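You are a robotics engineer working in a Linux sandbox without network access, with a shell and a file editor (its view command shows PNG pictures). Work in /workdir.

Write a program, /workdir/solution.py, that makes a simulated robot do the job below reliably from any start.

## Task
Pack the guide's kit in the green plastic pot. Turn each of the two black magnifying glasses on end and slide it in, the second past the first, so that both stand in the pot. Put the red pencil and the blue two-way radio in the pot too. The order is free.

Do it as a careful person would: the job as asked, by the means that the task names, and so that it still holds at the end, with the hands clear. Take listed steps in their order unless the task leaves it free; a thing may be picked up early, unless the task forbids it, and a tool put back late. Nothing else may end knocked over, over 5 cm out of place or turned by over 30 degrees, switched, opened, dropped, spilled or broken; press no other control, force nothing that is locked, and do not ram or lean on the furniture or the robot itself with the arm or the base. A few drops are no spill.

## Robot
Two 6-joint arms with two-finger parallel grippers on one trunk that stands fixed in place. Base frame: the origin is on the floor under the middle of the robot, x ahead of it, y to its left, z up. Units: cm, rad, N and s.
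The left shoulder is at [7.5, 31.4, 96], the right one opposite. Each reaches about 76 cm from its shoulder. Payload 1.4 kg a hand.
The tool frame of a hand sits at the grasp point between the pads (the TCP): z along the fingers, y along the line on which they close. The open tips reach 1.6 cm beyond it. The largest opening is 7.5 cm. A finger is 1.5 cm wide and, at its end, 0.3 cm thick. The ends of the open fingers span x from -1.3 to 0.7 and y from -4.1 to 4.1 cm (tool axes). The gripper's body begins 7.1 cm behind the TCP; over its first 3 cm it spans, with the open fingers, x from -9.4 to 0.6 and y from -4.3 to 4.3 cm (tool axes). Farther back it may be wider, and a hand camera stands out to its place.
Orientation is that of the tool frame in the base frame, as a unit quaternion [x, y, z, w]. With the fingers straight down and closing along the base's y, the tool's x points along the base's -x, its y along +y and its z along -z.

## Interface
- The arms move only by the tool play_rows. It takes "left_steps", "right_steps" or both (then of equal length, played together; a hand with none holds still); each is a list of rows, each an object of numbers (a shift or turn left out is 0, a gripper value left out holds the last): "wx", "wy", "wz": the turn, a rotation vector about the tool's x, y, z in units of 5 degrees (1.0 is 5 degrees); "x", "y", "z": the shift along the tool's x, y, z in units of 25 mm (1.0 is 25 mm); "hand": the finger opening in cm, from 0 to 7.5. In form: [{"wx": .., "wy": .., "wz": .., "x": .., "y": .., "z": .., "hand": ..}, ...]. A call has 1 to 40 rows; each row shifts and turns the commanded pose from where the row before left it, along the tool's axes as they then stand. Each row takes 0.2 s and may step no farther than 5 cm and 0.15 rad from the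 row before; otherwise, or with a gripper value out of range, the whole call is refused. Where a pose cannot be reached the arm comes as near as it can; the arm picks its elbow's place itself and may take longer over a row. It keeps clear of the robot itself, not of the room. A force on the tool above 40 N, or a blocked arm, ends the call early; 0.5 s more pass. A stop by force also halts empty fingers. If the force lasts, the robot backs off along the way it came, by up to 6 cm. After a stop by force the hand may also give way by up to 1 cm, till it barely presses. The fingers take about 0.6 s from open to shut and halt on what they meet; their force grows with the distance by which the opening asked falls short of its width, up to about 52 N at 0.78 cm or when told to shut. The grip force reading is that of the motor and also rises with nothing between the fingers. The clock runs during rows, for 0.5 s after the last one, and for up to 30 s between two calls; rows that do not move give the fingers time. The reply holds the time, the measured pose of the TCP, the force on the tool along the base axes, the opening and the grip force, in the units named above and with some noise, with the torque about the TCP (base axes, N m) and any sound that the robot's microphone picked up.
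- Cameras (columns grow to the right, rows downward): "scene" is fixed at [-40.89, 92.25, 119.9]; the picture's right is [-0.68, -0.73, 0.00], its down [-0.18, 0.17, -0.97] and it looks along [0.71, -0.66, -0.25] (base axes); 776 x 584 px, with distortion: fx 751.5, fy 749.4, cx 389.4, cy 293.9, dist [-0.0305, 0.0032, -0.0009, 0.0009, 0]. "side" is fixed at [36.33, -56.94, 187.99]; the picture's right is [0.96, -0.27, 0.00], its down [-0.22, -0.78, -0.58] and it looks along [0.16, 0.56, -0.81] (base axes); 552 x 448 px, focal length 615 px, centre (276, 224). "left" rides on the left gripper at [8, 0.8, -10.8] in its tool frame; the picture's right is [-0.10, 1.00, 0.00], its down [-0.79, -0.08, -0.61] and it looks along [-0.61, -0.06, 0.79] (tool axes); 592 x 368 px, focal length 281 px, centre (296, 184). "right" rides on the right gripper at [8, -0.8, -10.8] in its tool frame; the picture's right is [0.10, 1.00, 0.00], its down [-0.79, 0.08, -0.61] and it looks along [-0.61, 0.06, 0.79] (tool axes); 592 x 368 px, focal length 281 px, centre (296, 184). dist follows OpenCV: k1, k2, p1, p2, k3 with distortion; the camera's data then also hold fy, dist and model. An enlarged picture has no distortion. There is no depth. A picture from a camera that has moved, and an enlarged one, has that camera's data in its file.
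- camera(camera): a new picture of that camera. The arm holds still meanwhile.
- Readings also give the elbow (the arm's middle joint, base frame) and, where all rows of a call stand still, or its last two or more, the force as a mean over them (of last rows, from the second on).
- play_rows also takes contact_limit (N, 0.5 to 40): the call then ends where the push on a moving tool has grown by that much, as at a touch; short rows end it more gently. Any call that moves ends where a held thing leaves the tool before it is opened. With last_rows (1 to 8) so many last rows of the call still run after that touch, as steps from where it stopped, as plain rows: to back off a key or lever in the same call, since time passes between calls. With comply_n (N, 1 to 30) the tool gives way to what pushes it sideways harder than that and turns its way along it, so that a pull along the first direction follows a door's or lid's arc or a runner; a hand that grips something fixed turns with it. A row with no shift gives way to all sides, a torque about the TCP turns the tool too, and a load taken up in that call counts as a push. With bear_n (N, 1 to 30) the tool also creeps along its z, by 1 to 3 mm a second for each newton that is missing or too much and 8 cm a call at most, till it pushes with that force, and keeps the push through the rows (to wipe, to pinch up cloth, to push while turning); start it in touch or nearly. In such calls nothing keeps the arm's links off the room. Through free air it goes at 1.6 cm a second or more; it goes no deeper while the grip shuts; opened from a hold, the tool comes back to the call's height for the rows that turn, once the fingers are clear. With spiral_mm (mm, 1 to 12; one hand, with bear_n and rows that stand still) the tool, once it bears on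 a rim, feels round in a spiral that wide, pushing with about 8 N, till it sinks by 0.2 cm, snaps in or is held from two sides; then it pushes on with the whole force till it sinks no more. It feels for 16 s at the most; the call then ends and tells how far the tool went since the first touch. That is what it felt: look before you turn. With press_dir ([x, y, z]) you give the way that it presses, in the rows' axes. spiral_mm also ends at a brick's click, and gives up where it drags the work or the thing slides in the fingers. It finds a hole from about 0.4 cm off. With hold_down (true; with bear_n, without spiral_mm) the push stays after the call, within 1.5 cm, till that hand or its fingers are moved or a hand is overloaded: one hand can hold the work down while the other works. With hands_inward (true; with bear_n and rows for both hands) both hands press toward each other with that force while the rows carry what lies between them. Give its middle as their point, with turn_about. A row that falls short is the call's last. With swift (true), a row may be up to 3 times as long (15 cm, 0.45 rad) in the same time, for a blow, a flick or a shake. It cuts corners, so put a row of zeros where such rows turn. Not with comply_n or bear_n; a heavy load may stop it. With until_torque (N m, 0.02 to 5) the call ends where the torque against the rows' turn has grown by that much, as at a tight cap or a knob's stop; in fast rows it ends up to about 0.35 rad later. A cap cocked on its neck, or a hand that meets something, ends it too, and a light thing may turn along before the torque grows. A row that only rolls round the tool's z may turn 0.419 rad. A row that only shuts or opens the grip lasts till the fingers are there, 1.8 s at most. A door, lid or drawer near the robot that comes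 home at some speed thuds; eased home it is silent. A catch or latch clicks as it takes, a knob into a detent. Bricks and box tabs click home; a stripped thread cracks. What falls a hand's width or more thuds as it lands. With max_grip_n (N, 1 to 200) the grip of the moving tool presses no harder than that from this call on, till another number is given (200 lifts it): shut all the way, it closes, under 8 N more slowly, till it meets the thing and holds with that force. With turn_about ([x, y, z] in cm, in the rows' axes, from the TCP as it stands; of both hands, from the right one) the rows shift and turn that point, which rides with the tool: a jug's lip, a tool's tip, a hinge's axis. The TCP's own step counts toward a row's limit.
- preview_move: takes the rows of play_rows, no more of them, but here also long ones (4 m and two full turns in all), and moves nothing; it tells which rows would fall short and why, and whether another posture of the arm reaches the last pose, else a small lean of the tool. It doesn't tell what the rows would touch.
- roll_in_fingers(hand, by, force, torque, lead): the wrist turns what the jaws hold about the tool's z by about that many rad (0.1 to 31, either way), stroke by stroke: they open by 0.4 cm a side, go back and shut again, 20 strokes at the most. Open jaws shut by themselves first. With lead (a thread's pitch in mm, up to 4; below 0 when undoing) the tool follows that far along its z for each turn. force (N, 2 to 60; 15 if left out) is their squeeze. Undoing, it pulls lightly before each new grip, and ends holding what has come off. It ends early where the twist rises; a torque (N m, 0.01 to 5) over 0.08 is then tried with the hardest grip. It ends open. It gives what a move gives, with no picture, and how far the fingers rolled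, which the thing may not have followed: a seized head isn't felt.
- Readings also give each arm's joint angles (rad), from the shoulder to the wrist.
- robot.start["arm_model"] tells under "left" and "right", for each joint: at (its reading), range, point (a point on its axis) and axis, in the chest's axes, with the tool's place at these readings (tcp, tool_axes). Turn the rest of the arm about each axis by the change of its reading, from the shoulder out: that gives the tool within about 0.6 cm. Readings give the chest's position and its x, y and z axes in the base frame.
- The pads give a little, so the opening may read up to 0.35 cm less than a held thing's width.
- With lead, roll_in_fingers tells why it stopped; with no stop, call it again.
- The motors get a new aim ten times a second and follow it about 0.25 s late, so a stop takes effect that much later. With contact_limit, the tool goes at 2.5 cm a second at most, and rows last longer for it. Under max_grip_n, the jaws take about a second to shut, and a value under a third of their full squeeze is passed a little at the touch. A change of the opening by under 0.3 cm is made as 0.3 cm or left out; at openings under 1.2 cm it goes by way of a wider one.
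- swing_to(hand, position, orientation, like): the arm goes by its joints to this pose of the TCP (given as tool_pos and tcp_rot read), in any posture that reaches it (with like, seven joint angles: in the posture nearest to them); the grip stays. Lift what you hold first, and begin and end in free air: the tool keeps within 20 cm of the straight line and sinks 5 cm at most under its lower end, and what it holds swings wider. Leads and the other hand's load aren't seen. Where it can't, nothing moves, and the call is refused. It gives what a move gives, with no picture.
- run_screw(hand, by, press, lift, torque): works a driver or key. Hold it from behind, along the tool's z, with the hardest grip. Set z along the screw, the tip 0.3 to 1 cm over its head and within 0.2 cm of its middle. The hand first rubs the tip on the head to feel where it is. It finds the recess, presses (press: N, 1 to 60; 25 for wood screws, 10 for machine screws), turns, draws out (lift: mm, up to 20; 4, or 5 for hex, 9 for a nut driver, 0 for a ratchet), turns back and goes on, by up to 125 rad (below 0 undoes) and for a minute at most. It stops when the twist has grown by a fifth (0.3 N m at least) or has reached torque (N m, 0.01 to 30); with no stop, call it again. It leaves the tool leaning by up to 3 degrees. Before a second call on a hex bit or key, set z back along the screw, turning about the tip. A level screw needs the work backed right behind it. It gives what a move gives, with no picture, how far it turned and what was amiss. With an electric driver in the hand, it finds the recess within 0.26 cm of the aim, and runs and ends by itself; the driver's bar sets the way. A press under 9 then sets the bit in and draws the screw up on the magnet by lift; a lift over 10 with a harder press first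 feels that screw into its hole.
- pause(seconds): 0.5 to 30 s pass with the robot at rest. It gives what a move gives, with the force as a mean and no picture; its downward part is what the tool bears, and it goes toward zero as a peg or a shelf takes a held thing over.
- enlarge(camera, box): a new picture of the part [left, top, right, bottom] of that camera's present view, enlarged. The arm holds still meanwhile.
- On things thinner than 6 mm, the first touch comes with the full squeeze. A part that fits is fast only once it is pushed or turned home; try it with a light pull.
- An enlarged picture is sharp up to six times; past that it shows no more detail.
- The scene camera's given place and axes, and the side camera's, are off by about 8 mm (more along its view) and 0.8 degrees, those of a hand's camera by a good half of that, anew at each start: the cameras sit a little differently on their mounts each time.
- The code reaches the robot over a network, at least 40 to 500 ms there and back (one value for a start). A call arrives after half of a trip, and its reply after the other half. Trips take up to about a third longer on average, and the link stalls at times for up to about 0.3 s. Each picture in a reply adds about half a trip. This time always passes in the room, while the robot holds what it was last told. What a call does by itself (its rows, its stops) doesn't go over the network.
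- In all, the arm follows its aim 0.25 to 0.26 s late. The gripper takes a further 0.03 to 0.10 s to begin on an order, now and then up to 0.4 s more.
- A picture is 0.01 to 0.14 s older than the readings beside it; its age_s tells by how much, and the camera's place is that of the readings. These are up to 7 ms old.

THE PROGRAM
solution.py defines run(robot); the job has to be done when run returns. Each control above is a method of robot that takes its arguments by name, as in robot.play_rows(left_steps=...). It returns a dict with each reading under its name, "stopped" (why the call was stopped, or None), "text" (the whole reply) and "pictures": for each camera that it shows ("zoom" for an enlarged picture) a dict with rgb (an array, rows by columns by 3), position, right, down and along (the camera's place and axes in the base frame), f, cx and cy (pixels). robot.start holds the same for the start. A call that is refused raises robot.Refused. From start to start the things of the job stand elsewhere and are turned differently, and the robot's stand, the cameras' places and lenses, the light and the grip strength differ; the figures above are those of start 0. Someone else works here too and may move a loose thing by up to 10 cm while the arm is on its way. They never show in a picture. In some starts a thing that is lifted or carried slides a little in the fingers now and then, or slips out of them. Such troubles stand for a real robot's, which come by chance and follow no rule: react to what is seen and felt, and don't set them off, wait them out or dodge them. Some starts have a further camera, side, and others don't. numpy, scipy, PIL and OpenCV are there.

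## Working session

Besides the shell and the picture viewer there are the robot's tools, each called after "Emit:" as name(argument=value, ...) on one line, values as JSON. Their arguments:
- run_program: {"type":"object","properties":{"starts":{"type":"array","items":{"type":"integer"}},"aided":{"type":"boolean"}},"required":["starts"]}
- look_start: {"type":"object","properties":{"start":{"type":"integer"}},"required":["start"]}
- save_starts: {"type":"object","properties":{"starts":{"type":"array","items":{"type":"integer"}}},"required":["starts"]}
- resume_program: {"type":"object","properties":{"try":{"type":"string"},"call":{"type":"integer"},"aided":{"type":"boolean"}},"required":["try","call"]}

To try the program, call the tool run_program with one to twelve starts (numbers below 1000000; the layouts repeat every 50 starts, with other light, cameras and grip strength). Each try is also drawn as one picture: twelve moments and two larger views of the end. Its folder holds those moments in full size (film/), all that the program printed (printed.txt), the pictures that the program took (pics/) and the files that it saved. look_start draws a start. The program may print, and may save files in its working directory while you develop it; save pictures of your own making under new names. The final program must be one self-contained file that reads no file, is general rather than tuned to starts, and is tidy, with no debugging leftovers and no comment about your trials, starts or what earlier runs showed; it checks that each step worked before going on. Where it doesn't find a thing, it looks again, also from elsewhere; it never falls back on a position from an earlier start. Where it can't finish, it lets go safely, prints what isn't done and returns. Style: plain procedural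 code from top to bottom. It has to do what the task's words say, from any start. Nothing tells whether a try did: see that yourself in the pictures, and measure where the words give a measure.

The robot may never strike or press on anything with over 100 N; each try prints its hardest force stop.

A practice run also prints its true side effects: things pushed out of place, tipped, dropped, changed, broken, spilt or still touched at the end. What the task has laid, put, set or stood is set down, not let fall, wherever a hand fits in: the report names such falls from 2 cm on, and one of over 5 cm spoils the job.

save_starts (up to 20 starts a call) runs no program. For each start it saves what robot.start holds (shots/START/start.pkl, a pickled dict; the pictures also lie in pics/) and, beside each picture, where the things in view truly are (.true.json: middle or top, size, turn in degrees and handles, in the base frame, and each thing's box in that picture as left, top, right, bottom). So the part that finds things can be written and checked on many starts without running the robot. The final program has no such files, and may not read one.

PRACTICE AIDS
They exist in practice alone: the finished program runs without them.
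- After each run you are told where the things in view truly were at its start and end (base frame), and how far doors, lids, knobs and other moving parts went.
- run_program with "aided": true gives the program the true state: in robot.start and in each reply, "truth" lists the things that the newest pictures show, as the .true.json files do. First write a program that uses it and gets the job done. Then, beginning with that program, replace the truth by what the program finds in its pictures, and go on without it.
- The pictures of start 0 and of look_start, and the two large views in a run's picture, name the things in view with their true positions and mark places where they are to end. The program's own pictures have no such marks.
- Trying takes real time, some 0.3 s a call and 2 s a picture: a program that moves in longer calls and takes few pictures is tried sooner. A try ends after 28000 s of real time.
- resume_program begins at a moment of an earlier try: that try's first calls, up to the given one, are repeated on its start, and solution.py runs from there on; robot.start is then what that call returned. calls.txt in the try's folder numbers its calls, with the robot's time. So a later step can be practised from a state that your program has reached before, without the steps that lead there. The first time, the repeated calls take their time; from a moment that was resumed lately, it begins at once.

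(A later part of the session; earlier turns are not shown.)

```bash
cd /workdir && cat src/c_world.py src/d_plan.py
```

```text
# ---------------------------------------------------------------- what the robot knows

MOST_ERROR = spread_of(8, 2)


def read_pose(reply, hand):
    return frame(Rotation.from_quat(reply[hand + '_tcp_rot']).as_matrix(), reply[hand + '_tool_pos'])


def tool_pose(world, hand):
    """Where the tool truly is: its reading, put right by what the pictures showed."""
    return read_pose(world.now, hand) @ world.error[hand]


def part_of(error, of_turn, of_shift):
    return nudge(np.eye(4), difference(error, np.eye(4)) * np.repeat([of_turn, of_shift], 3))


def opening(world, hand):
    return world.now[hand + '_grip_width']


def in_state(world, state):
    """The things that are on the 'counter', 'held' or 'packed'."""
    return [thing for thing in world.things if thing.state == state]


def new_world(robot):
    start = robot.start
    world = SimpleNamespace(robot=robot, now=start, shoulder={}, aim={}, error={}, mount={}, fixed={}, room=None,
                            failures={hand: [] for hand in HANDS})
    for hand in HANDS:
        points = np.array(start['arm_model'][hand]['point']) + start['chest position']
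        world.shoulder[hand] = np.array([points[0, 0], points[0, 1], points[1, 2]])
        world.aim[hand] = read_pose(start, hand)
        world.error[hand] = np.eye(4)
        world.mount[hand] = inverse(world.aim[hand]) @ picture_pose(start['pictures'][hand])
    for name, picture in start['pictures'].items():
        if name not in HANDS:
            world.fixed[name] = SimpleNamespace(picture=picture, pose=picture_pose(picture), spread=spread_of(0.6, 0.7))
    names = {'pot': 'pot', 'first glass': 'glass', 'second glass': 'glass', 'pencil': 'pencil', 'radio': 'radio'}
    world.things = [SimpleNamespace(name=name, kind=kind, shape=SHAPES[kind], pose=None, state='counter', hand=None,
                                    sightings=[]) for name, kind in names.items()]
    world.pot = world.things[0]
    return world


def robot_parts(world, hand):
    links = link_frames(world.shoulder[hand], joints_for(world.shoulder[hand], read_pose(world.now, hand)))
    clouds = [place(link, part) for link, parts in zip(links, link_parts()) for part in parts]
    return clouds, [place(tool_pose(world, hand), part) for part in hand_parts(opening(world, hand))]


def view_from(world, name, picture):
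    if name in HANDS:
        view = make_view(picture, name, body_at(tool_pose(world, name), spread_of(2.5, 0.5)), world.mount[name])
        view.read = read_pose(world.now, name)
        view.body.expected = view.read @ part_of(world.error[name], 0.6, 0.5)
    else:
        view = make_view(picture, name, body_at(world.fixed[name].pose, world.fixed[name].spread), np.eye(4))
    for hand in HANDS:
        links, parts = robot_parts(world, hand)
        if hand == name:
            block(view, parts[:-3], 0.25 if world.room else 1.0)
        else:
            block(view, links + parts, 1.2 if name in HANDS else 0.6)
    return view


def take_view(world, name, focus=None):
    """A new picture; a fixed camera's is enlarged to the points in focus. Gives None if these are out of its sight."""
    if name in HANDS or focus is None:
        return view_from(world, name, world.robot.camera(camera=name)['pictures'][name])
    picture = world.fixed[name].picture
    local = place(inverse(world.fixed[name].pose), focus)
    pixels = local[:, :2] / local[:, 2:] * picture['f'] + [picture['cx'], picture['cy']]
    size = picture['rgb'].shape[1::-1]
    low, high = np.clip(pixels.min(0), 0, size).astype(int), np.clip(pixels.max(0), 0, size).astype(int)
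    if (high - low).min() < 40:
        return None
    reply = world.robot.enlarge(camera=name, box=[*low.tolist(), *high.tolist()])
    return view_from(world, name, reply['pictures']['zoom'])


def rest_of(shape, pose):
    flipped = [rest @ turn(Z, np.pi) for rest in shape.rests if len(shape.rests) == 1]
    return max(shape.rests + flipped, key=lambda rest: rest[2, :3] @ pose[2, :3])


def settled(shape, pose, rest=None):
    """The nearest pose in which the thing rests on the counter."""
    rest = rest_of(shape, pose) if rest is None else rest
    axis = 0 if upright(rest) else 2
    level = turn(Z, np.arctan2(*pose[1::-1, axis]) - np.arctan2(*rest[1::-1, axis])) @ rest
    middle = shape.balls[:, :3].mean(0, keepdims=True)
    offset = (place(pose, middle) - place(level, middle))[0]
    return shift([offset[0], offset[1], COUNTER_Z]) @ level


def balls_of(thing, pose=None):
    return np.c_[place(thing.pose if pose is None else pose, thing.shape.balls[:, :3]), thing.shape.balls[:, 3]]


def middle_of(thing, pose=None):
    return balls_of(thing, pose)[:, :3].mean(0)


def expected_share(views, shape, pose):
    return sum(outline(view, shape.parts, pose)[3] for view in views)


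def sightings_near(views, shape, pose, doubt):
    """Looks in each picture by itself for a thing near its resting pose, since the cameras' poses are in doubt."""
    found = []
    for view in views:
        if expected_share([view], shape, pose) > 0.1:
            wide = max(doubt, 2.2 * (view.name in HANDS))
            found += fit_near([view], shape, [pose], shape.hub, spread_of([0, 0, 4], [wide, wide, 0]), AS_SEEN, 1200)
    return found


def search_counter(thing, views):
    """Finds a thing anywhere on the counter, by choice near where it last was, and gives its sightings."""
    shape, best, best_merit = thing.shape, [], 0.3
    for rests, lead in [(rests, view) for rests in (shape.rests[:1], shape.rests[1:]) if rests for view in views]:
        poses = resting_poses(lead, shape, rests)
        if not len(poses):
            continue
        score = likeness([lead], shape, poses)
        if thing.pose is not None:
            score -= 0.003 * np.linalg.norm(place(poses, shape.hub[None])[:, 0] - middle_of(thing), axis=1)
        likely = np.argsort(-score)[:3000]
        poses, score = poses[likely], score[likely]
        found = best_fit([lead], shape, poses, score + (likeness(views, shape, poses) - 0.25) * (score > 0.26), AS_SEEN, 3)
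        if support(found) < 0.3:
            continue
        pose = settled(shape, found[0].body.pose)
        found += sightings_near([view for view in views if view is not lead], shape, pose, 2.5)
        expected = expected_share(views, shape, pose)
        merit = support(found) - 0.25 * expected
        if merit > best_merit:
            best, best_merit = found, merit
        if best_merit > max(0.25 * expected, 0.55):
            break
    return best


def tied(sightings, body):
    for sighting in sightings:
        sighting.body = body
    return sightings


def cameras_of(views):
    return list({id(view.body): view.body for view in views}.values())


def hide_behind(view, thing, pose):
    """Notes what a thing hides in a picture, so that the same pixels are not taken for another."""
    clouds = [place(pose, cloud) for _, cloud in thing.shape.parts]
    if thing.kind == 'pot':
        depth = project(view, clouds[1])[1]
        mouth = paint(view, [place(pose, disc(POT_RADIUS - 0.5, POT_HEIGHT, corners=24))]) > 0
        limit = np.where(mouth, depth.max() + 12, depth.min())
        view.blocked = np.where(paint(view, clouds) > 0, np.minimum(view.blocked, limit), view.blocked)
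    else:
        block(view, clouds, 0.15, 3.0 if thing.kind == 'glass' else 0.0)


def find_in_place(thing, views, bodies, sightings):
    """Gives the sightings of a thing that is still where it was, or nearly."""
    body = body_at(settled(thing.shape, thing.pose), UNMOVED)
    found = tied(sightings_near(views, thing.shape, body.pose, 0.5), body)
    before = [other.pose for other in bodies]
    adjust(bodies + [body], sightings + found, (20, 5, 2, 1, 0.4, 0.2, 0.1))
    found = [sighting for sighting in found if sighting.error < 2.5]
    strained = np.linalg.norm(difference(body.pose @ shift(thing.shape.hub), body.expected @ shift(thing.shape.hub))[3:])
    if strained > 1.2 or support(found) < 0.3 * expected_share(views, thing.shape, body.pose):
        for other, pose in zip(bodies, before):
            other.pose = pose
        return []
    return found


def find_anywhere(thing, views, bodies, sightings):
    """Gives the sightings of a thing wherever on the counter it is."""
    shape, found = thing.shape, search_counter(thing, views)
    if not found:
        return []
    body = body_at(settled(shape, found[0].body.pose), RESTING)
    adjust(bodies + [body], sightings + tied(found, body), (20, 5, 2, 1, 0.4, 0.2))
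    hub = shift(place(body.pose, shape.hub[None])[0])
    poses = hub @ turn(Z, np.arange(1 if thing.kind == 'pot' else 120) * 3 * DEG) @ inverse(hub) @ body.pose
    again = best_fit(views, shape, poses, likeness(views, shape, poses) + 0.2, RESTING, 2)
    if support(again) > 0.9 * support(found):
        found, body.pose = again, again[0].body.pose
        body.expected = settled(shape, body.pose)
    return tied(found, body)


def find_in_hand(world, thing, views):
    """Gives the sightings of a held thing, which may have swung or rolled in the fingers."""
    own = next(view for view in views if view.name == thing.hand)
    shape, pivot, expected = thing.shape, inverse(thing.in_hand)[:3, 3], own.body.pose @ thing.in_hand
    swung = own.body.pose @ turn(Y, np.array([-30, -15, 15, 30]) * DEG) @ thing.in_hand
    rolled = expected @ shift(pivot) @ turn(Z, np.array([-20, 20]) * DEG) @ shift(-pivot)
    strew = spread_of([6, 6, 1 if thing.kind == 'pencil' else 6], 0.7)
    found = fit_near([view for view in views if view is not own], shape, [expected, expected, *swung, *rolled], pivot,
                     strew, spread_of(4, 1), 3000)
    body = body_at(found[0].body.pose if found else expected, LOOSE)
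    body.holder, body.in_hand = own.body, thing.in_hand
    found += fit_near([own], shape, [expected, body.pose], pivot, strew / 2, spread_of(3, 0.8), 1500)
    return tied(found, body)


def find_in_pot(world, thing, views):
    """Gives the sightings of a thing that has been put in the pot and may have toppled there."""
    shape = thing.shape
    poses = np.concatenate([scatter(thing.pose[None], shape.hub, spread_of([13, 13, 8], 1.2) * size, count)
                            for size, count in ((0.25, 3000), (1, 25000))])
    lowest = (place(poses, shape.balls[:, :3])[..., 2] - shape.balls[:, 3]).min(1)
    poses = shift(np.outer(COUNTER_Z + POT_FLOOR - lowest, Z)) @ poses
    through = overlap(world.pot, shape, poses)
    poses = poses[through < max(through.min(), 0) + 0.7]
    away = np.linalg.norm(place(poses, shape.anchors) - place(thing.pose, shape.anchors), axis=2).mean(1)
    score = likeness(views, shape, poses) + 0.1 - 0.01 * away
    return best_fit(views, shape, poses, score, spread_of(5, [0.6, 0.6, 0.3]), 3)


def overlap(pot, shape, poses):
    """How far the thing reaches through the pot's wall at each pose."""
    centres = place(poses, shape.balls[:, :3]) - pot.pose[:3, 3]
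    out = np.linalg.norm(centres[..., :2], axis=-1) + shape.balls[:, 3] - inner_radius(centres[..., 2])
    return np.where(centres[..., 2] < POT_HEIGHT, out, -np.inf).max(-1)


def inner_radius(height):
    return 4.6 + 0.122 * height


def locate(world, views, sought):
    """Finds the things and fits them and the cameras to all pictures at once.

    Each is looked for where it last was. Those that are sought and aren't there are looked for all over the counter.
    """
    sightings, bodies = [], cameras_of(views)

    def note(thing, found):
        thing.sightings = found
        if found:
            bodies.append(found[0].body)
            sightings.extend(found)
            adjust(bodies, sightings, (5, 1, 0.4, 0.2, 0.1) if thing.state == 'held' else (0.4, 0.2, 0.1))
            move_to(world, thing, found[0].body.pose)
            for view in views:
                hide_behind(view, thing, thing.pose)

    for thing in in_state(world, 'counter'):
        note(thing, [] if thing.pose is None else find_in_place(thing, views, bodies, sightings))
        if thing is world.pot and not thing.sightings:
            note(thing, find_anywhere(thing, views, bodies, sightings))
    for thing in in_state(world, 'held'):
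        note(thing, find_in_hand(world, thing, views))
    for thing in in_state(world, 'packed'):
        note(thing, find_in_pot(world, thing, views))
    for thing in sought:
        if thing is not world.pot and (thing.state == 'packed' or not thing.sightings):
            found = find_anywhere(thing, views, bodies, sightings)
            if thing.state == 'counter' or support(found) > 1.2:
                thing.state = 'counter'
                note(thing, found)
    adjust(bodies, [s for s in sightings if s.error < 2.5], (0.1, 0.05))
    for view in views:
        if view.name in HANDS:
            error = difference(inverse(view.read) @ view.body.pose, np.eye(4))
            world.error[view.name] = nudge(np.eye(4), np.clip(error, -MOST_ERROR, MOST_ERROR))
    for thing in world.things:
        thing.sightings = [s for s in thing.sightings if s.error < 2.5]
        if thing.sightings:
            thing.pose = thing.sightings[0].body.pose
    for thing in in_state(world, 'held'):
        if thing.sightings:
            thing.in_hand = inverse(tool_pose(world, thing.hand)) @ thing.pose
        thing.pose = tool_pose(world, thing.hand) @ thing.in_hand
    #D dev_look(world, views)


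def move_to(world, thing, pose):
    """Notes a thing's new pose; what is packed goes with the pot."""
    if thing is world.pot:
        for other in in_state(world, 'packed'):
            other.pose = shift((pose[:3, 3] - thing.pose[:3, 3]) * [1, 1, 0]) @ other.pose
    thing.pose = pose


def look(world, at_pot=False, doubted=()):
    """Takes pictures with all cameras, the fixed ones enlarged to the counter or to the pot.

    The doubted things are looked for on the counter even if they should be in the pot.
    """
    #D dev_state(world, ('look', at_pot))
    if at_pot:
        focus = box([-12, 12], [-12, 12], [-1, 33]) + world.pot.pose[:3, 3]
    else:
        focus = box([world.room.front - 2, world.room.wall], [-42, 55], [COUNTER_Z, COUNTER_Z + 22])
    views = [take_view(world, name, focus) for name in (*world.fixed, *HANDS)]
    sought = [] if at_pot else in_state(world, 'counter') + [thing for thing in doubted if thing.state == 'packed']
    locate(world, [view for view in views if view is not None], sought)


def calibrate_mount(world, hand, pictures):
    """Finds where the hand's camera sits on its mount, from the outline of the open fingers in its pictures."""
    views = [make_view(picture, hand, body_at(np.eye(4), FINE), world.mount[hand]) for picture in pictures]
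    parts = [('grey', part) for part in finger_parts(opening(world, hand))[:-2]]
    for view in views:
        view.blocked[int(0.75 * view.size[1]):] = 0
    along = world.mount[hand][:3, 2]
    fits = [trace(views, parts, shift(depth * along), spread_of(0.1, 1.0), (1.4, 0.8, 0.4, 0.2)) for depth in (-1, 0, 1)]
    best = max(fits, key=support)
    if best:
        world.mount[hand] = inverse(best[0].body.pose) @ world.mount[hand]


def map_room(world, views):
    """Maps the bare counter, the wall behind it, and what else stands there, from the hands' pictures.

    What hides a large patch of the counter is taken to be tall and to reach back to the wall.
    """
    xs, ys = np.arange(20.0, 100), np.arange(-65.0, 85)
    cells = box(xs, ys, [COUNTER_Z]).reshape(len(xs), len(ys), 3)
    seen, wood = np.zeros((2,) + cells.shape[:2])
    for view in views:
        block(view, [place(t.pose, cloud) for t in world.things if t.pose is not None for _, cloud in t.shape.parts], 0.8)
        pixels, depth = project(view, cells)
        shown = visible(view, pixels, depth) & (lookup(view.blocked, pixels) == np.inf)
        seen += shown
        wood += shown & (lookup(view.maps['wood'], pixels) > 0.5)
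    bare, other = (seen > 0) & (wood >= 0.4 * seen), (seen > 0) & (wood < 0.4 * seen)
    work = (bare.sum(0) > 12) & (np.abs(ys) < 45)
    back = np.flatnonzero(bare[:, work].sum(1) > 0.4 * np.maximum((seen > 0)[:, work].sum(1), 10))[-1]
    front = max(back - int(COUNTER_DEPTH) + 1, 0)
    end = np.flatnonzero(bare[front:back].sum(0) > 12)[0]
    counter = np.zeros_like(bare)
    counter[front + 1:back + 1, end + 1:] = True
    other[back - 1:] = other[:front + 2] = other[:, :end + 4] = False
    other = cv2.morphologyEx(other.astype(np.uint8), cv2.MORPH_OPEN, np.ones((3, 3), np.uint8))
    _, patch, sizes, _ = cv2.connectedComponentsWithStats(other)
    large = other * (sizes[patch, cv2.CC_STAT_AREA] > 120)
    tall = cv2.dilate(np.maximum.accumulate(large), np.ones((3, 7), np.uint8))
    shell = (tall > cv2.erode(tall, np.ones((3, 3), np.uint8))) & counter
    points = [cells[shell] + z * Z for z in np.arange(0, 48, 1.5)] + [cells[other > tall] + z * Z for z in (1, 2.5, 4)]
    free = counter * (1 - (tall | other))
    world.room = SimpleNamespace(wall=xs[back] + 0.8, front=xs[front], points=np.vstack(points), corner=cells[0, 0, :2],
                                 inset=cv2.distanceTransform(free, cv2.DIST_L2, 3))


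def inset(world, points):
    """How far within the free part of the counter these points lie, seen from above."""
    return lookup(world.room.inset, (points[..., :2] - world.room.corner)[..., ::-1])


# ---------------------------------------------------------------- clearance and paths

def pointing(bearing, dip):
    """A tool orientation: the fingers point along the bearing, dip below the level, and close on a level line."""
    return turn(Z, bearing) @ turn(Y, np.pi / 2 + np.asarray(dip))


def hand_balls(gap):
    balls = [beads([-2, 0, -12.1], [6.5, 0, -12.1], 0.8, 5), [[8.8, 0, -12.1, 1.9]],
             beads([-4.3, 0, -10], [-4.3, 0, -18], 3.1, 4)]
    balls += [beads([-1.0, y, -7.4], [-7.2, y, -7.4], 1.9, 3) for y in (-2.7, 0, 2.7)]
    for z, back, inner, outer in FINGER_CUTS:
        radius = max((outer - inner) / 2, 0.2)
        for y in (gap + inner + outer) / 2 * np.array([-1, 1]):
            balls.append(beads([0.7 - radius, y, z], [back + radius, y, z], radius, int((0.7 - back) / 1.6) + 2))
    return np.vstack(balls)


def arm_balls(shoulder, tools, gap):
    """The centres of the balls that make up an arm and its hand at these tool poses, and their radii."""
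    _, fore, link, _ = link_frames(shoulder, joints_for(shoulder, tools))
    groups = [(tools, hand_balls(gap)), (fore, beads(0 * Z, FOREARM * Z, 4.0, 6)),
              (link, np.array([[0, 0, 2.5, 3.6], [-3.5, 0, 7.4, 3.3], [-6.3, 0, 7.4, 3.3]]))]
    return (np.concatenate([place(pose, balls[:, :3]) for pose, balls in groups], -2),
            np.concatenate([balls[:, 3] for _, balls in groups]))


def obstacles(world, *without):
    """What has to be kept clear of: balls, with a search tree over their centres."""
    groups = [np.c_[world.room.points, np.full(len(world.room.points), 1.0)]]
    standing = [t for t in world.things if t.pose is not None and t.state != 'held']
    groups += [balls_of(t) for t in standing if not any(t is other for other in without)]
    return [ball_tree(np.vstack(groups))]


def ball_tree(balls):
    return cKDTree(balls[:, :3]), np.r_[balls[:, 3], 0]


def arm_obstacle(world, hand, tools, margin):
    centres, radii = arm_balls(world.shoulder[hand], np.asarray(tools), opening(world, hand))
    return [ball_tree(np.c_[centres.reshape(-1, 3), np.tile(np.maximum(radii, 1.5) + margin, len(tools))])]


def gaps(world, around, centres, radii):
    """For each ball, the room between it and the obstacles, the wall and the robot's own stand."""
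    room = np.minimum(world.room.wall - centres[..., 0], np.maximum(centres[..., 0] - 14, centres[..., 2] - 93))
    for tree, sizes in around:
        distance, nearest = tree.query(centres, distance_upper_bound=10)
        room = np.minimum(room, distance - sizes[nearest])
    return room - radii


def clearance(world, around, hand, tools, gap):
    """The least room round the arm at each tool pose, allowing for the doubt in the tool's orientation."""
    centres, radii = arm_balls(world.shoulder[hand], tools, gap)
    lever = np.linalg.norm(centres - tools[..., None, :3, 3], axis=-1)
    above = np.where(lever > 5.5, centres[..., 2] - radii - COUNTER_Z, np.inf)
    return (np.minimum(gaps(world, around, centres, radii), above) - 0.04 * np.minimum(lever, 20)).min(-1)


def load_clearance(world, around, shape, poses):
    centres = place(poses, shape.balls[:, :3])
    above = centres[..., 2] - shape.balls[:, 3] - COUNTER_Z
    return np.minimum(gaps(world, around, centres, shape.balls[:, 3]), above).min(-1)


def risk(world, around, hand, tools, gap):
    """For each sequence of tool poses, a cost that grows near the joints' ends, obstacles and what failed before."""
    slack = joint_room(joints_for(world.shoulder[hand], tools)).min(-1)
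    room = np.full(slack.shape, -1.0)
    usable = slack > 0.08
    if usable.any():
        room[usable] = clearance(world, around, hand, tools[usable], gap).min(-1)
    cost = 0.1 / np.clip(slack, 0.05, 0.35) + 0.5 / np.clip(room, 0.15, 2.0) + 12 * np.maximum(0.15 - room, 0)
    for failed in world.failures[hand]:
        cost += np.exp(-(((tools[..., 0, :3, :] - failed[:3]) * [4, 4, 4, 0.4]) ** 2).sum((-1, -2)))
    return np.where(room > -0.7, cost, np.inf)


def other_hand(hand):
    return HANDS[hand == 'left']


def held_by(world, hand):
    return next((thing for thing in in_state(world, 'held') if thing.hand == hand), None)


def plan_path(world, hand, goal, around):
    """A clear path of tool poses to the goal, as low and direct as may be, with the load kept over the counter."""
    shoulder, load, gap = world.shoulder[hand], held_by(world, hand), opening(world, hand)
    start = tool_pose(world, hand)
    ends = np.array([start, goal])
    first, last = joints_for(shoulder, ends)
    share = np.linspace(0, 1, 33)[:, None]
    timings = np.array([share, ramp(share, 0, 0.65), ramp(share, 0.35, 1)])
    turns = link_frames(shoulder, first + (last - first) * timings)[3]
    turns[:, 0], turns[:, -1] = start, goal
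    up, back, side, timing = combinations([0, 3, 6, 10, 15, 21], [0, 4, 9, 16], [0, -8, 8], [0, 1, 2])
    out = unit((start[:3, 3] + goal[:3, 3] - 2 * shoulder) * [1, 1, 0])
    detour = up[:, None] * Z - back[:, None] * out + side[:, None] * np.cross(Z, out)
    line = start[:3, 3] + (goal[:3, 3] - start[:3, 3]) * ramp(share, 0.08, 0.92)
    paths = frame(turns[timing, :, :3, :3], line + detour[:, None] * ramp(np.abs(share - 0.5), 0.5, 0.25))
    joints = joints_for(shoulder, paths @ inverse(world.error[hand]))
    cost = up + 0.7 * back + 0.6 * np.abs(side) + (timing > 0)
    if load is not None:
        middles = place(paths @ load.in_hand, load.shape.balls[:, :3].mean(0, keepdims=True))[:, :, 0]
        cost = cost + 3 * np.maximum(world.room.front + 7 - middles[..., 0].min(1), 0)
    smooth = np.abs(np.diff(joints, axis=1)).max((1, 2)) < 0.45
    usable = smooth & (joint_room(joints).min(1) > min(0.8 * joint_room(joints[0, [0, -1]]).min() - 0.005, 0.08))
    best, best_lack = None, np.inf
    for path in paths[usable][np.argsort(cost[usable])]:
        room = clearance(world, around, hand, path, gap)
        if load is not None:
            room = np.minimum(room, load_clearance(world, around, load.shape, path @ load.in_hand) - 1.0)
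        wanted = np.minimum(np.minimum(room[0] + 10 * share[:, 0], room[-1] + 10 * share[::-1, 0]) - 0.3, 3.0)
        lack = (wanted - room).max()
        if lack <= 0:
            return path
        if lack < best_lack and (room > np.minimum(wanted, 0.3) - 0.3).all():
            best, best_lack = path, lack
    return best
```

```bash
cd /workdir && cat src/d_plan2.py src/e_move.py
```

```text
# ---------------------------------------------------------------- choosing grips and places

HOVER, HANG = 4.5, 18.0
TRANSFER_COST = 1.3


def grips_for(shape, rest):
    """Tool poses in the thing's frame that take it as it rests, and a cost for each."""
    if upright(rest):
        hold, bearing, dip, flip = combinations(range(len(shape.holds)), np.arange(0, 360, 15) * DEG,
                                                np.arange(0, 91, 10) * DEG, [0, 1])
        cost = 0.3 * flip + 0.4 * np.abs(dip - 35 * DEG)
    else:
        hold, tilt, dip, flip = combinations(range(len(shape.holds)), np.arange(-24, 25, 6) * DEG,
                                             np.arange(-42, 43, 6) * DEG, [0, 1])
        bearing = np.arctan2(-rest[2, 1], -rest[2, 0]) + tilt
        cost = 7 * tilt ** 2 + 0.3 * dip ** 2
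    grips = shift(shape.holds[hold]) @ pointing(bearing, dip) @ turn(Z, flip * np.pi)
    tools = rest @ grips
    tips = np.vstack(finger_parts(shape.width + 0.3))
    spare = place(tools, tips)[..., 2].min(1) / np.maximum(-tools[:, 2, 2], 1e-3)
    grips = grips @ shift(np.minimum(spare, -0.2)[:, None] * Z)
    hand, (tree, sizes) = hand_balls(shape.gap), ball_tree(shape.balls)
    distance, nearest = tree.query(place(grips, hand[:, :3]))
    clear = (distance - sizes[nearest] - hand[:, 3]).min(1) > 0
    return grips[clear], (cost + 0.15 * hold)[clear]


def has_fallen(thing):
    return thing.kind == 'radio' and not upright(thing.rest)


def proper_rest(thing):
    return thing.shape.rests[0] if has_fallen(thing) else thing.rest


def hanging(grips, rest):
    """The grips once the thing, lifted from this rest, has swung round the fingers till it nearly hangs straight."""
    axis, up = grips[..., 2, :3], (rest @ grips)[..., 2, :3]
    swing = np.arctan2(np.cross(up, axis)[..., 1], (up * axis * [1, 0, 1]).sum(-1))
    return grips @ turn(Y, 0.9 * swing)


def standoff(tools):
    """The poses from which the open hand closes in on these, and to which it draws back."""
    return shift(1.0 * Z) @ tools @ shift(-HOVER * Z)


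def ends_of(thing):
    """The frames that the thing may be given: the pencil may go in with either end first."""
    if thing.kind == 'pencil':
        return [thing.pose, thing.pose @ shift(2 * thing.shape.hub) @ turn(Y, np.pi)]
    return [thing.pose]


def berths_for(world, thing):
    """The best ways into the pot and their costs. Each is the thing's poses, from the pot's foot, on its way down.

    The pot is filled along a lane that runs away from an arm, or the way that the glasses in it lean. The glasses
    stand across the lane and lean to its far end, the radio stands at its near end, and the pencil goes in a gap.
    """
    leans = [other.pose[:2, 2] for other in in_state(world, 'packed') if other.kind == 'glass']
    ways = [sum(leans)] if leans else [(world.pot.pose[:3, 3] - world.shoulder[hand])[:2] for hand in HANDS]
    onward, floor, lean, strictness, rolls = 0.0, POT_FLOOR, 0.0, 10.0 if leans else 4.0, np.array([-90, 90]) * DEG
    if thing.kind == 'glass':
        entries, onward, lean = [-1.2 if leans else 0.0], 1.05, 10 * DEG
    elif thing.kind == 'radio':
        entries = [-2.15]
    else:
        entries, floor, strictness, rolls = [-1.4, -2.7, -4.0], 1.6, 0.0, np.arange(0, 360, 20) * DEG
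    lane, entry = combinations(np.arange(0, 360, 10) * DEG, entries)
    stages = [(0, POT_HEIGHT + 3.5, 0), (0, POT_HEIGHT - 4, 0), (0.5, floor + 3.5, 0), (1, floor, 0), (1, floor, lean)]
    berths = np.stack([turn(Z, lane) @ shift(np.outer(entry + share * onward, X) + height * Z) @ turn(Y, angle)
                       for share, height, angle in stages], 1)
    centres = place(in_pot(world, berths[:, :-1] @ turn(Z, rolls[0])), thing.shape.balls[:, :3])
    room = gaps(world, obstacles(world, thing, world.pot), centres, thing.shape.balls[:, 3]).min(-1)
    squeeze = np.maximum(0.5 - room, 0).sum(-1)
    askew = 1 - (unit(np.array(ways)) @ [np.cos(lane), np.sin(lane)]).max(0)
    cost = np.minimum(strictness * askew, 2.0) + 0.7 * squeeze
    best = np.argsort(cost)[:10]
    berths = berths[best, None] @ turn(Z, rolls)[:, None]
    return berths.reshape(-1, len(stages), 4, 4), np.repeat(cost[best] - cost.min(), len(rolls))


def in_pot(world, poses):
    return shift(world.pot.pose[:3, 3]) @ poses


def entry_costs(world, around, berths, grips, width):
    """For each hand, grip and berth: the risk of putting the thing in so and drawing back."""
    lowered = berths[None, :, -2] @ grips[:, None]
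    usable = (lowered[..., 2, 0] < 0.2) & (lowered[..., 2, 3] > POT_HEIGHT)
    grip, berth = np.nonzero(usable)
    tools = in_pot(world, berths[berth][:, [0, -2, -1]]) @ grips[grip][:, None]
    tools = np.concatenate([tools, standoff(tools[:, -1:])], 1)
    costs = np.full((2,) + usable.shape, np.inf)
    for i, hand in enumerate(HANDS):
        costs[i][usable] = risk(world, around, hand, tools, width + 1.2)
    return costs


def reach_costs(world, around, poses, grips, gap, lift=HOVER):
    """For each hand, pose of the thing and grip: the risk of taking it up or putting it down so."""
    tools = poses[:, None] @ grips
    tools = np.stack([tools, shift(lift * Z) @ tools, standoff(tools)], 2)
    return np.array([risk(world, around, hand, tools, gap) for hand in HANDS])


def free_spots(world, around, thing):
    """Poses in which the thing could be put down, well within the counter and away from all else."""
    shape, rest = thing.shape, proper_rest(thing)
    x, y, yaw = combinations(np.arange(world.room.front + 7, world.room.wall - 6, 5), np.arange(-32, 40, 6),
                             np.arange(0, 360, 30) * DEG)
    middle = place(rest, shape.balls[:, :3]).mean(0) * [1, 1, 0]
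    poses = shift(np.c_[x, y, np.full(len(x), COUNTER_Z)]) @ turn(Z, yaw) @ shift(-middle) @ rest
    centres = place(poses, shape.balls[:, :3])
    room = np.minimum(gaps(world, around, centres, shape.balls[:, 3]).min(1), inset(world, centres).min(1) - 1)
    cost = 2.5 / np.clip(room, 0.1, 6) + 0.01 * np.linalg.norm(centres.mean(1) - middle_of(thing), axis=1)
    best = np.argsort(cost)[:np.clip((room > 1.8).sum(), 10, 400)]
    return poses[best], cost[best]


def first_grips(world, around, thing):
    """The grips that the thing has or can be given now, what they are once it is lifted, and their cost by hand."""
    if thing.state == 'held':
        grips = inverse(thing.in_hand)[None]
        return grips, grips, np.array([[0 if hand == thing.hand else np.inf] for hand in HANDS])
    grips, cost = grips_for(thing.shape, thing.rest)
    lies, lift = settled(thing.shape, thing.pose, thing.rest), HANG if has_fallen(thing) else HOVER
    cost = cost + reach_costs(world, around, lies[None], grips, thing.shape.gap, lift)[:, 0]
    best = cheapest(cost, 200)
    return grips[best], hanging(grips[best], thing.rest) if has_fallen(thing) else grips[best], cost[:, best]


def cheapest(costs, count):
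    """The columns that are among the cheapest few in any row."""
    return np.unique(np.argsort(costs)[:, :count])


def onward_plan(world, thing):
    """The best hand and grip for the thing, or the ones that it has, and the best way on.

    That leads straight into the pot, or to a spot on the counter from which one or two more grips get it there.
    """
    shape, around = thing.shape, obstacles(world, thing)
    grips, carried, first = first_grips(world, around, thing)
    berths, berth_cost = berths_for(world, thing)
    total = first[..., None] + entry_costs(world, around, berths, carried, shape.width) + berth_cost
    h, g, b = np.unravel_index(total.argmin(), total.shape)
    plan = SimpleNamespace(cost=total[h, g, b], hand=HANDS[h], grip=grips[g], berth=berths[b], spot=None)
    if plan.cost < first.min() + TRANSFER_COST + 1.5:
        return plan
    later, taking = grips_for(shape, proper_rest(thing))
    entry = (entry_costs(world, around, berths, later, shape.width) + berth_cost).min(2)
    useful = cheapest(np.vstack([entry + taking, taking]), 16)
    spots, spot_cost = free_spots(world, around, thing)
    reach, onward = reach_costs(world, around, spots, later[useful], shape.gap), entry[:, useful]
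    for _ in range(2):
        worth = spot_cost + TRANSFER_COST + (reach + taking[useful] + onward[:, None]).min((0, 2))
        onward = np.minimum(onward, (reach + worth[:, None]).min(1))
    useful = cheapest(first, 14)
    total = first[:, None, useful] + reach_costs(world, around, spots, carried[useful], shape.gap) + worth[:, None]
    h, p, g = np.unravel_index(total.argmin(), total.shape)
    if total[h, p, g] < plan.cost:
        plan = SimpleNamespace(cost=total[h, p, g], hand=HANDS[h], grip=grips[useful[g]], berth=None, spot=spots[p])
    return plan


def plan_fetch(world, thing):
    """The best plan for a thing on the counter. The thing is given the frame that the plan is for."""
    plans = []
    for pose in ends_of(thing):
        thing.pose, thing.rest = pose, rest_of(thing.shape, pose)
        plans.append((onward_plan(world, thing), thing.pose, thing.rest))
    plan, thing.pose, thing.rest = min(plans, key=lambda entry: entry[0].cost)
    return plan


# ---------------------------------------------------------------- moving

SMALL_STEP = spread_of(8, 2)
PRESSED = 1.5  # how far the command lies beyond the tool when it bears lightly


class Setback(Exception):
    """A step did not go as meant; the robot looks again and tries anew."""


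def rows_through(start, poses, stride):
    rows = []
    for pose in poses:
        change = difference(pose, start)
        count = int(max(np.linalg.norm(change[3:]) / stride, np.linalg.norm(change[:3]) / (0.045 * stride))) + 1
        for _ in range(count):
            local = change.reshape(2, 3) @ start[:3, :3] / count / [[5 * DEG], [2.5]]
            rows.append(dict(zip(('wx', 'wy', 'wz', 'x', 'y', 'z'), local.ravel().tolist())))
            start = nudge(start, change / count)
    return rows


def play(world, hand, rows, **options):
    try:
        world.now = world.robot.play_rows(**{hand + '_steps': rows}, **options)
        warnings = [line for line in world.now['text'].split('\n') if 'out of reach' in line or 'leant' in line]
        trouble = world.now['stopped'] or ' '.join(warnings)
    except world.robot.Refused as refusal:
        trouble = str(refusal)
    if trouble:
        world.aim = {either: read_pose(world.now, either) for either in HANDS}
        raise Setback(trouble)


def command(world, hand, aims, stride=2.5):
    aims = within_reach(world.shoulder[hand], np.asarray(aims))
    rows = rows_through(world.aim[hand], aims, stride)
    world.aim[hand] = aims[-1]
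    for first in range(0, len(rows), 40):
        play(world, hand, rows[first:first + 40])


def follow(world, hand, path, stride=2.5):
    """Moves the true tool through free air along the path.

    Rows go on from the commanded pose, which isn't read back. In free air it can't lie far from the tool's reading.
    """
    command(world, hand, np.asarray(path) @ inverse(world.error[hand]), stride)
    read = read_pose(world.now, hand)[:3, 3]
    world.aim[hand] = frame(world.aim[hand][:3, :3], read + np.clip(world.aim[hand][:3, 3] - read, -0.7, 0.7))


def settle(world, hand, goal, tolerance=0.25):
    """Works off what the soft joints fall short of the goal."""
    for _ in range(4):
        short = difference(goal, tool_pose(world, hand))
        if np.linalg.norm(short[3:]) < tolerance and np.linalg.norm(short[:3]) < tolerance * 4 * DEG:
            return
        command(world, hand, [nudge(world.aim[hand], 0.8 * np.clip(short, -SMALL_STEP, SMALL_STEP))])


def surroundings(world, hand):
    other = other_hand(hand)
    return obstacles(world) + arm_obstacle(world, other, [tool_pose(world, other)], 1.5)


def travel(world, hand, goal):
    """Takes the tool to the goal by a clear path. What is known of its error holds only in part in the new posture."""
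    path = plan_path(world, hand, goal, surroundings(world, hand))
    if path is None:
        raise Setback(f'no clear way for the {hand} hand')
    change = difference(goal, path[0])
    far = np.linalg.norm(change[3:]) + 20 * np.linalg.norm(change[:3]) + np.ptp(path[:, 2, 3])
    if far > 15:
        world.error[hand] = part_of(world.error[hand], 0.7, 0.4)
    follow(world, hand, path[2::2] if far > 30 else path[4::4], 2.5 if held_by(world, hand) else 3.0)


def step(world, hand, goal, stride=1.5, leeway=3.0):
    """A short straight move that keeps the allowance made for the soft joints. If it is held up, it stops pressing."""
    command(world, hand, [nudge(world.aim[hand], difference(goal, tool_pose(world, hand)))], stride)
    #D print('  step lag', difference(goal, tool_pose(world, hand))[3:])
    if np.linalg.norm(difference(goal, tool_pose(world, hand))[3:]) > leeway:
        command(world, hand, [read_pose(world.now, hand)])
        raise Setback(f'something is in the way of the {hand} hand')


def rise(world, hand, height):
    follow(world, hand, [shift(height * Z) @ tool_pose(world, hand)], 1.5)


def withdraw(world, hand):
    follow(world, hand, [standoff(tool_pose(world, hand))], 1.5)


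def touch_down(world, hand, depth):
    """Lets the tool sink by about depth at the most, till it bears lightly on something."""
    down = -read_pose(world.now, hand)[2, :3]
    play(world, hand, [{'z': 0.0}] * int(depth / 0.32 + 3), bear_n=3, press_dir=down.tolist())
    world.aim[hand] = frame(world.aim[hand][:3, :3], read_pose(world.now, hand)[:3, 3] - PRESSED * Z)


def set_grip(world, hand, gap):
    if abs(opening(world, hand) - gap) > 0.3:
        play(world, hand, [{'hand': float(gap)}])
```

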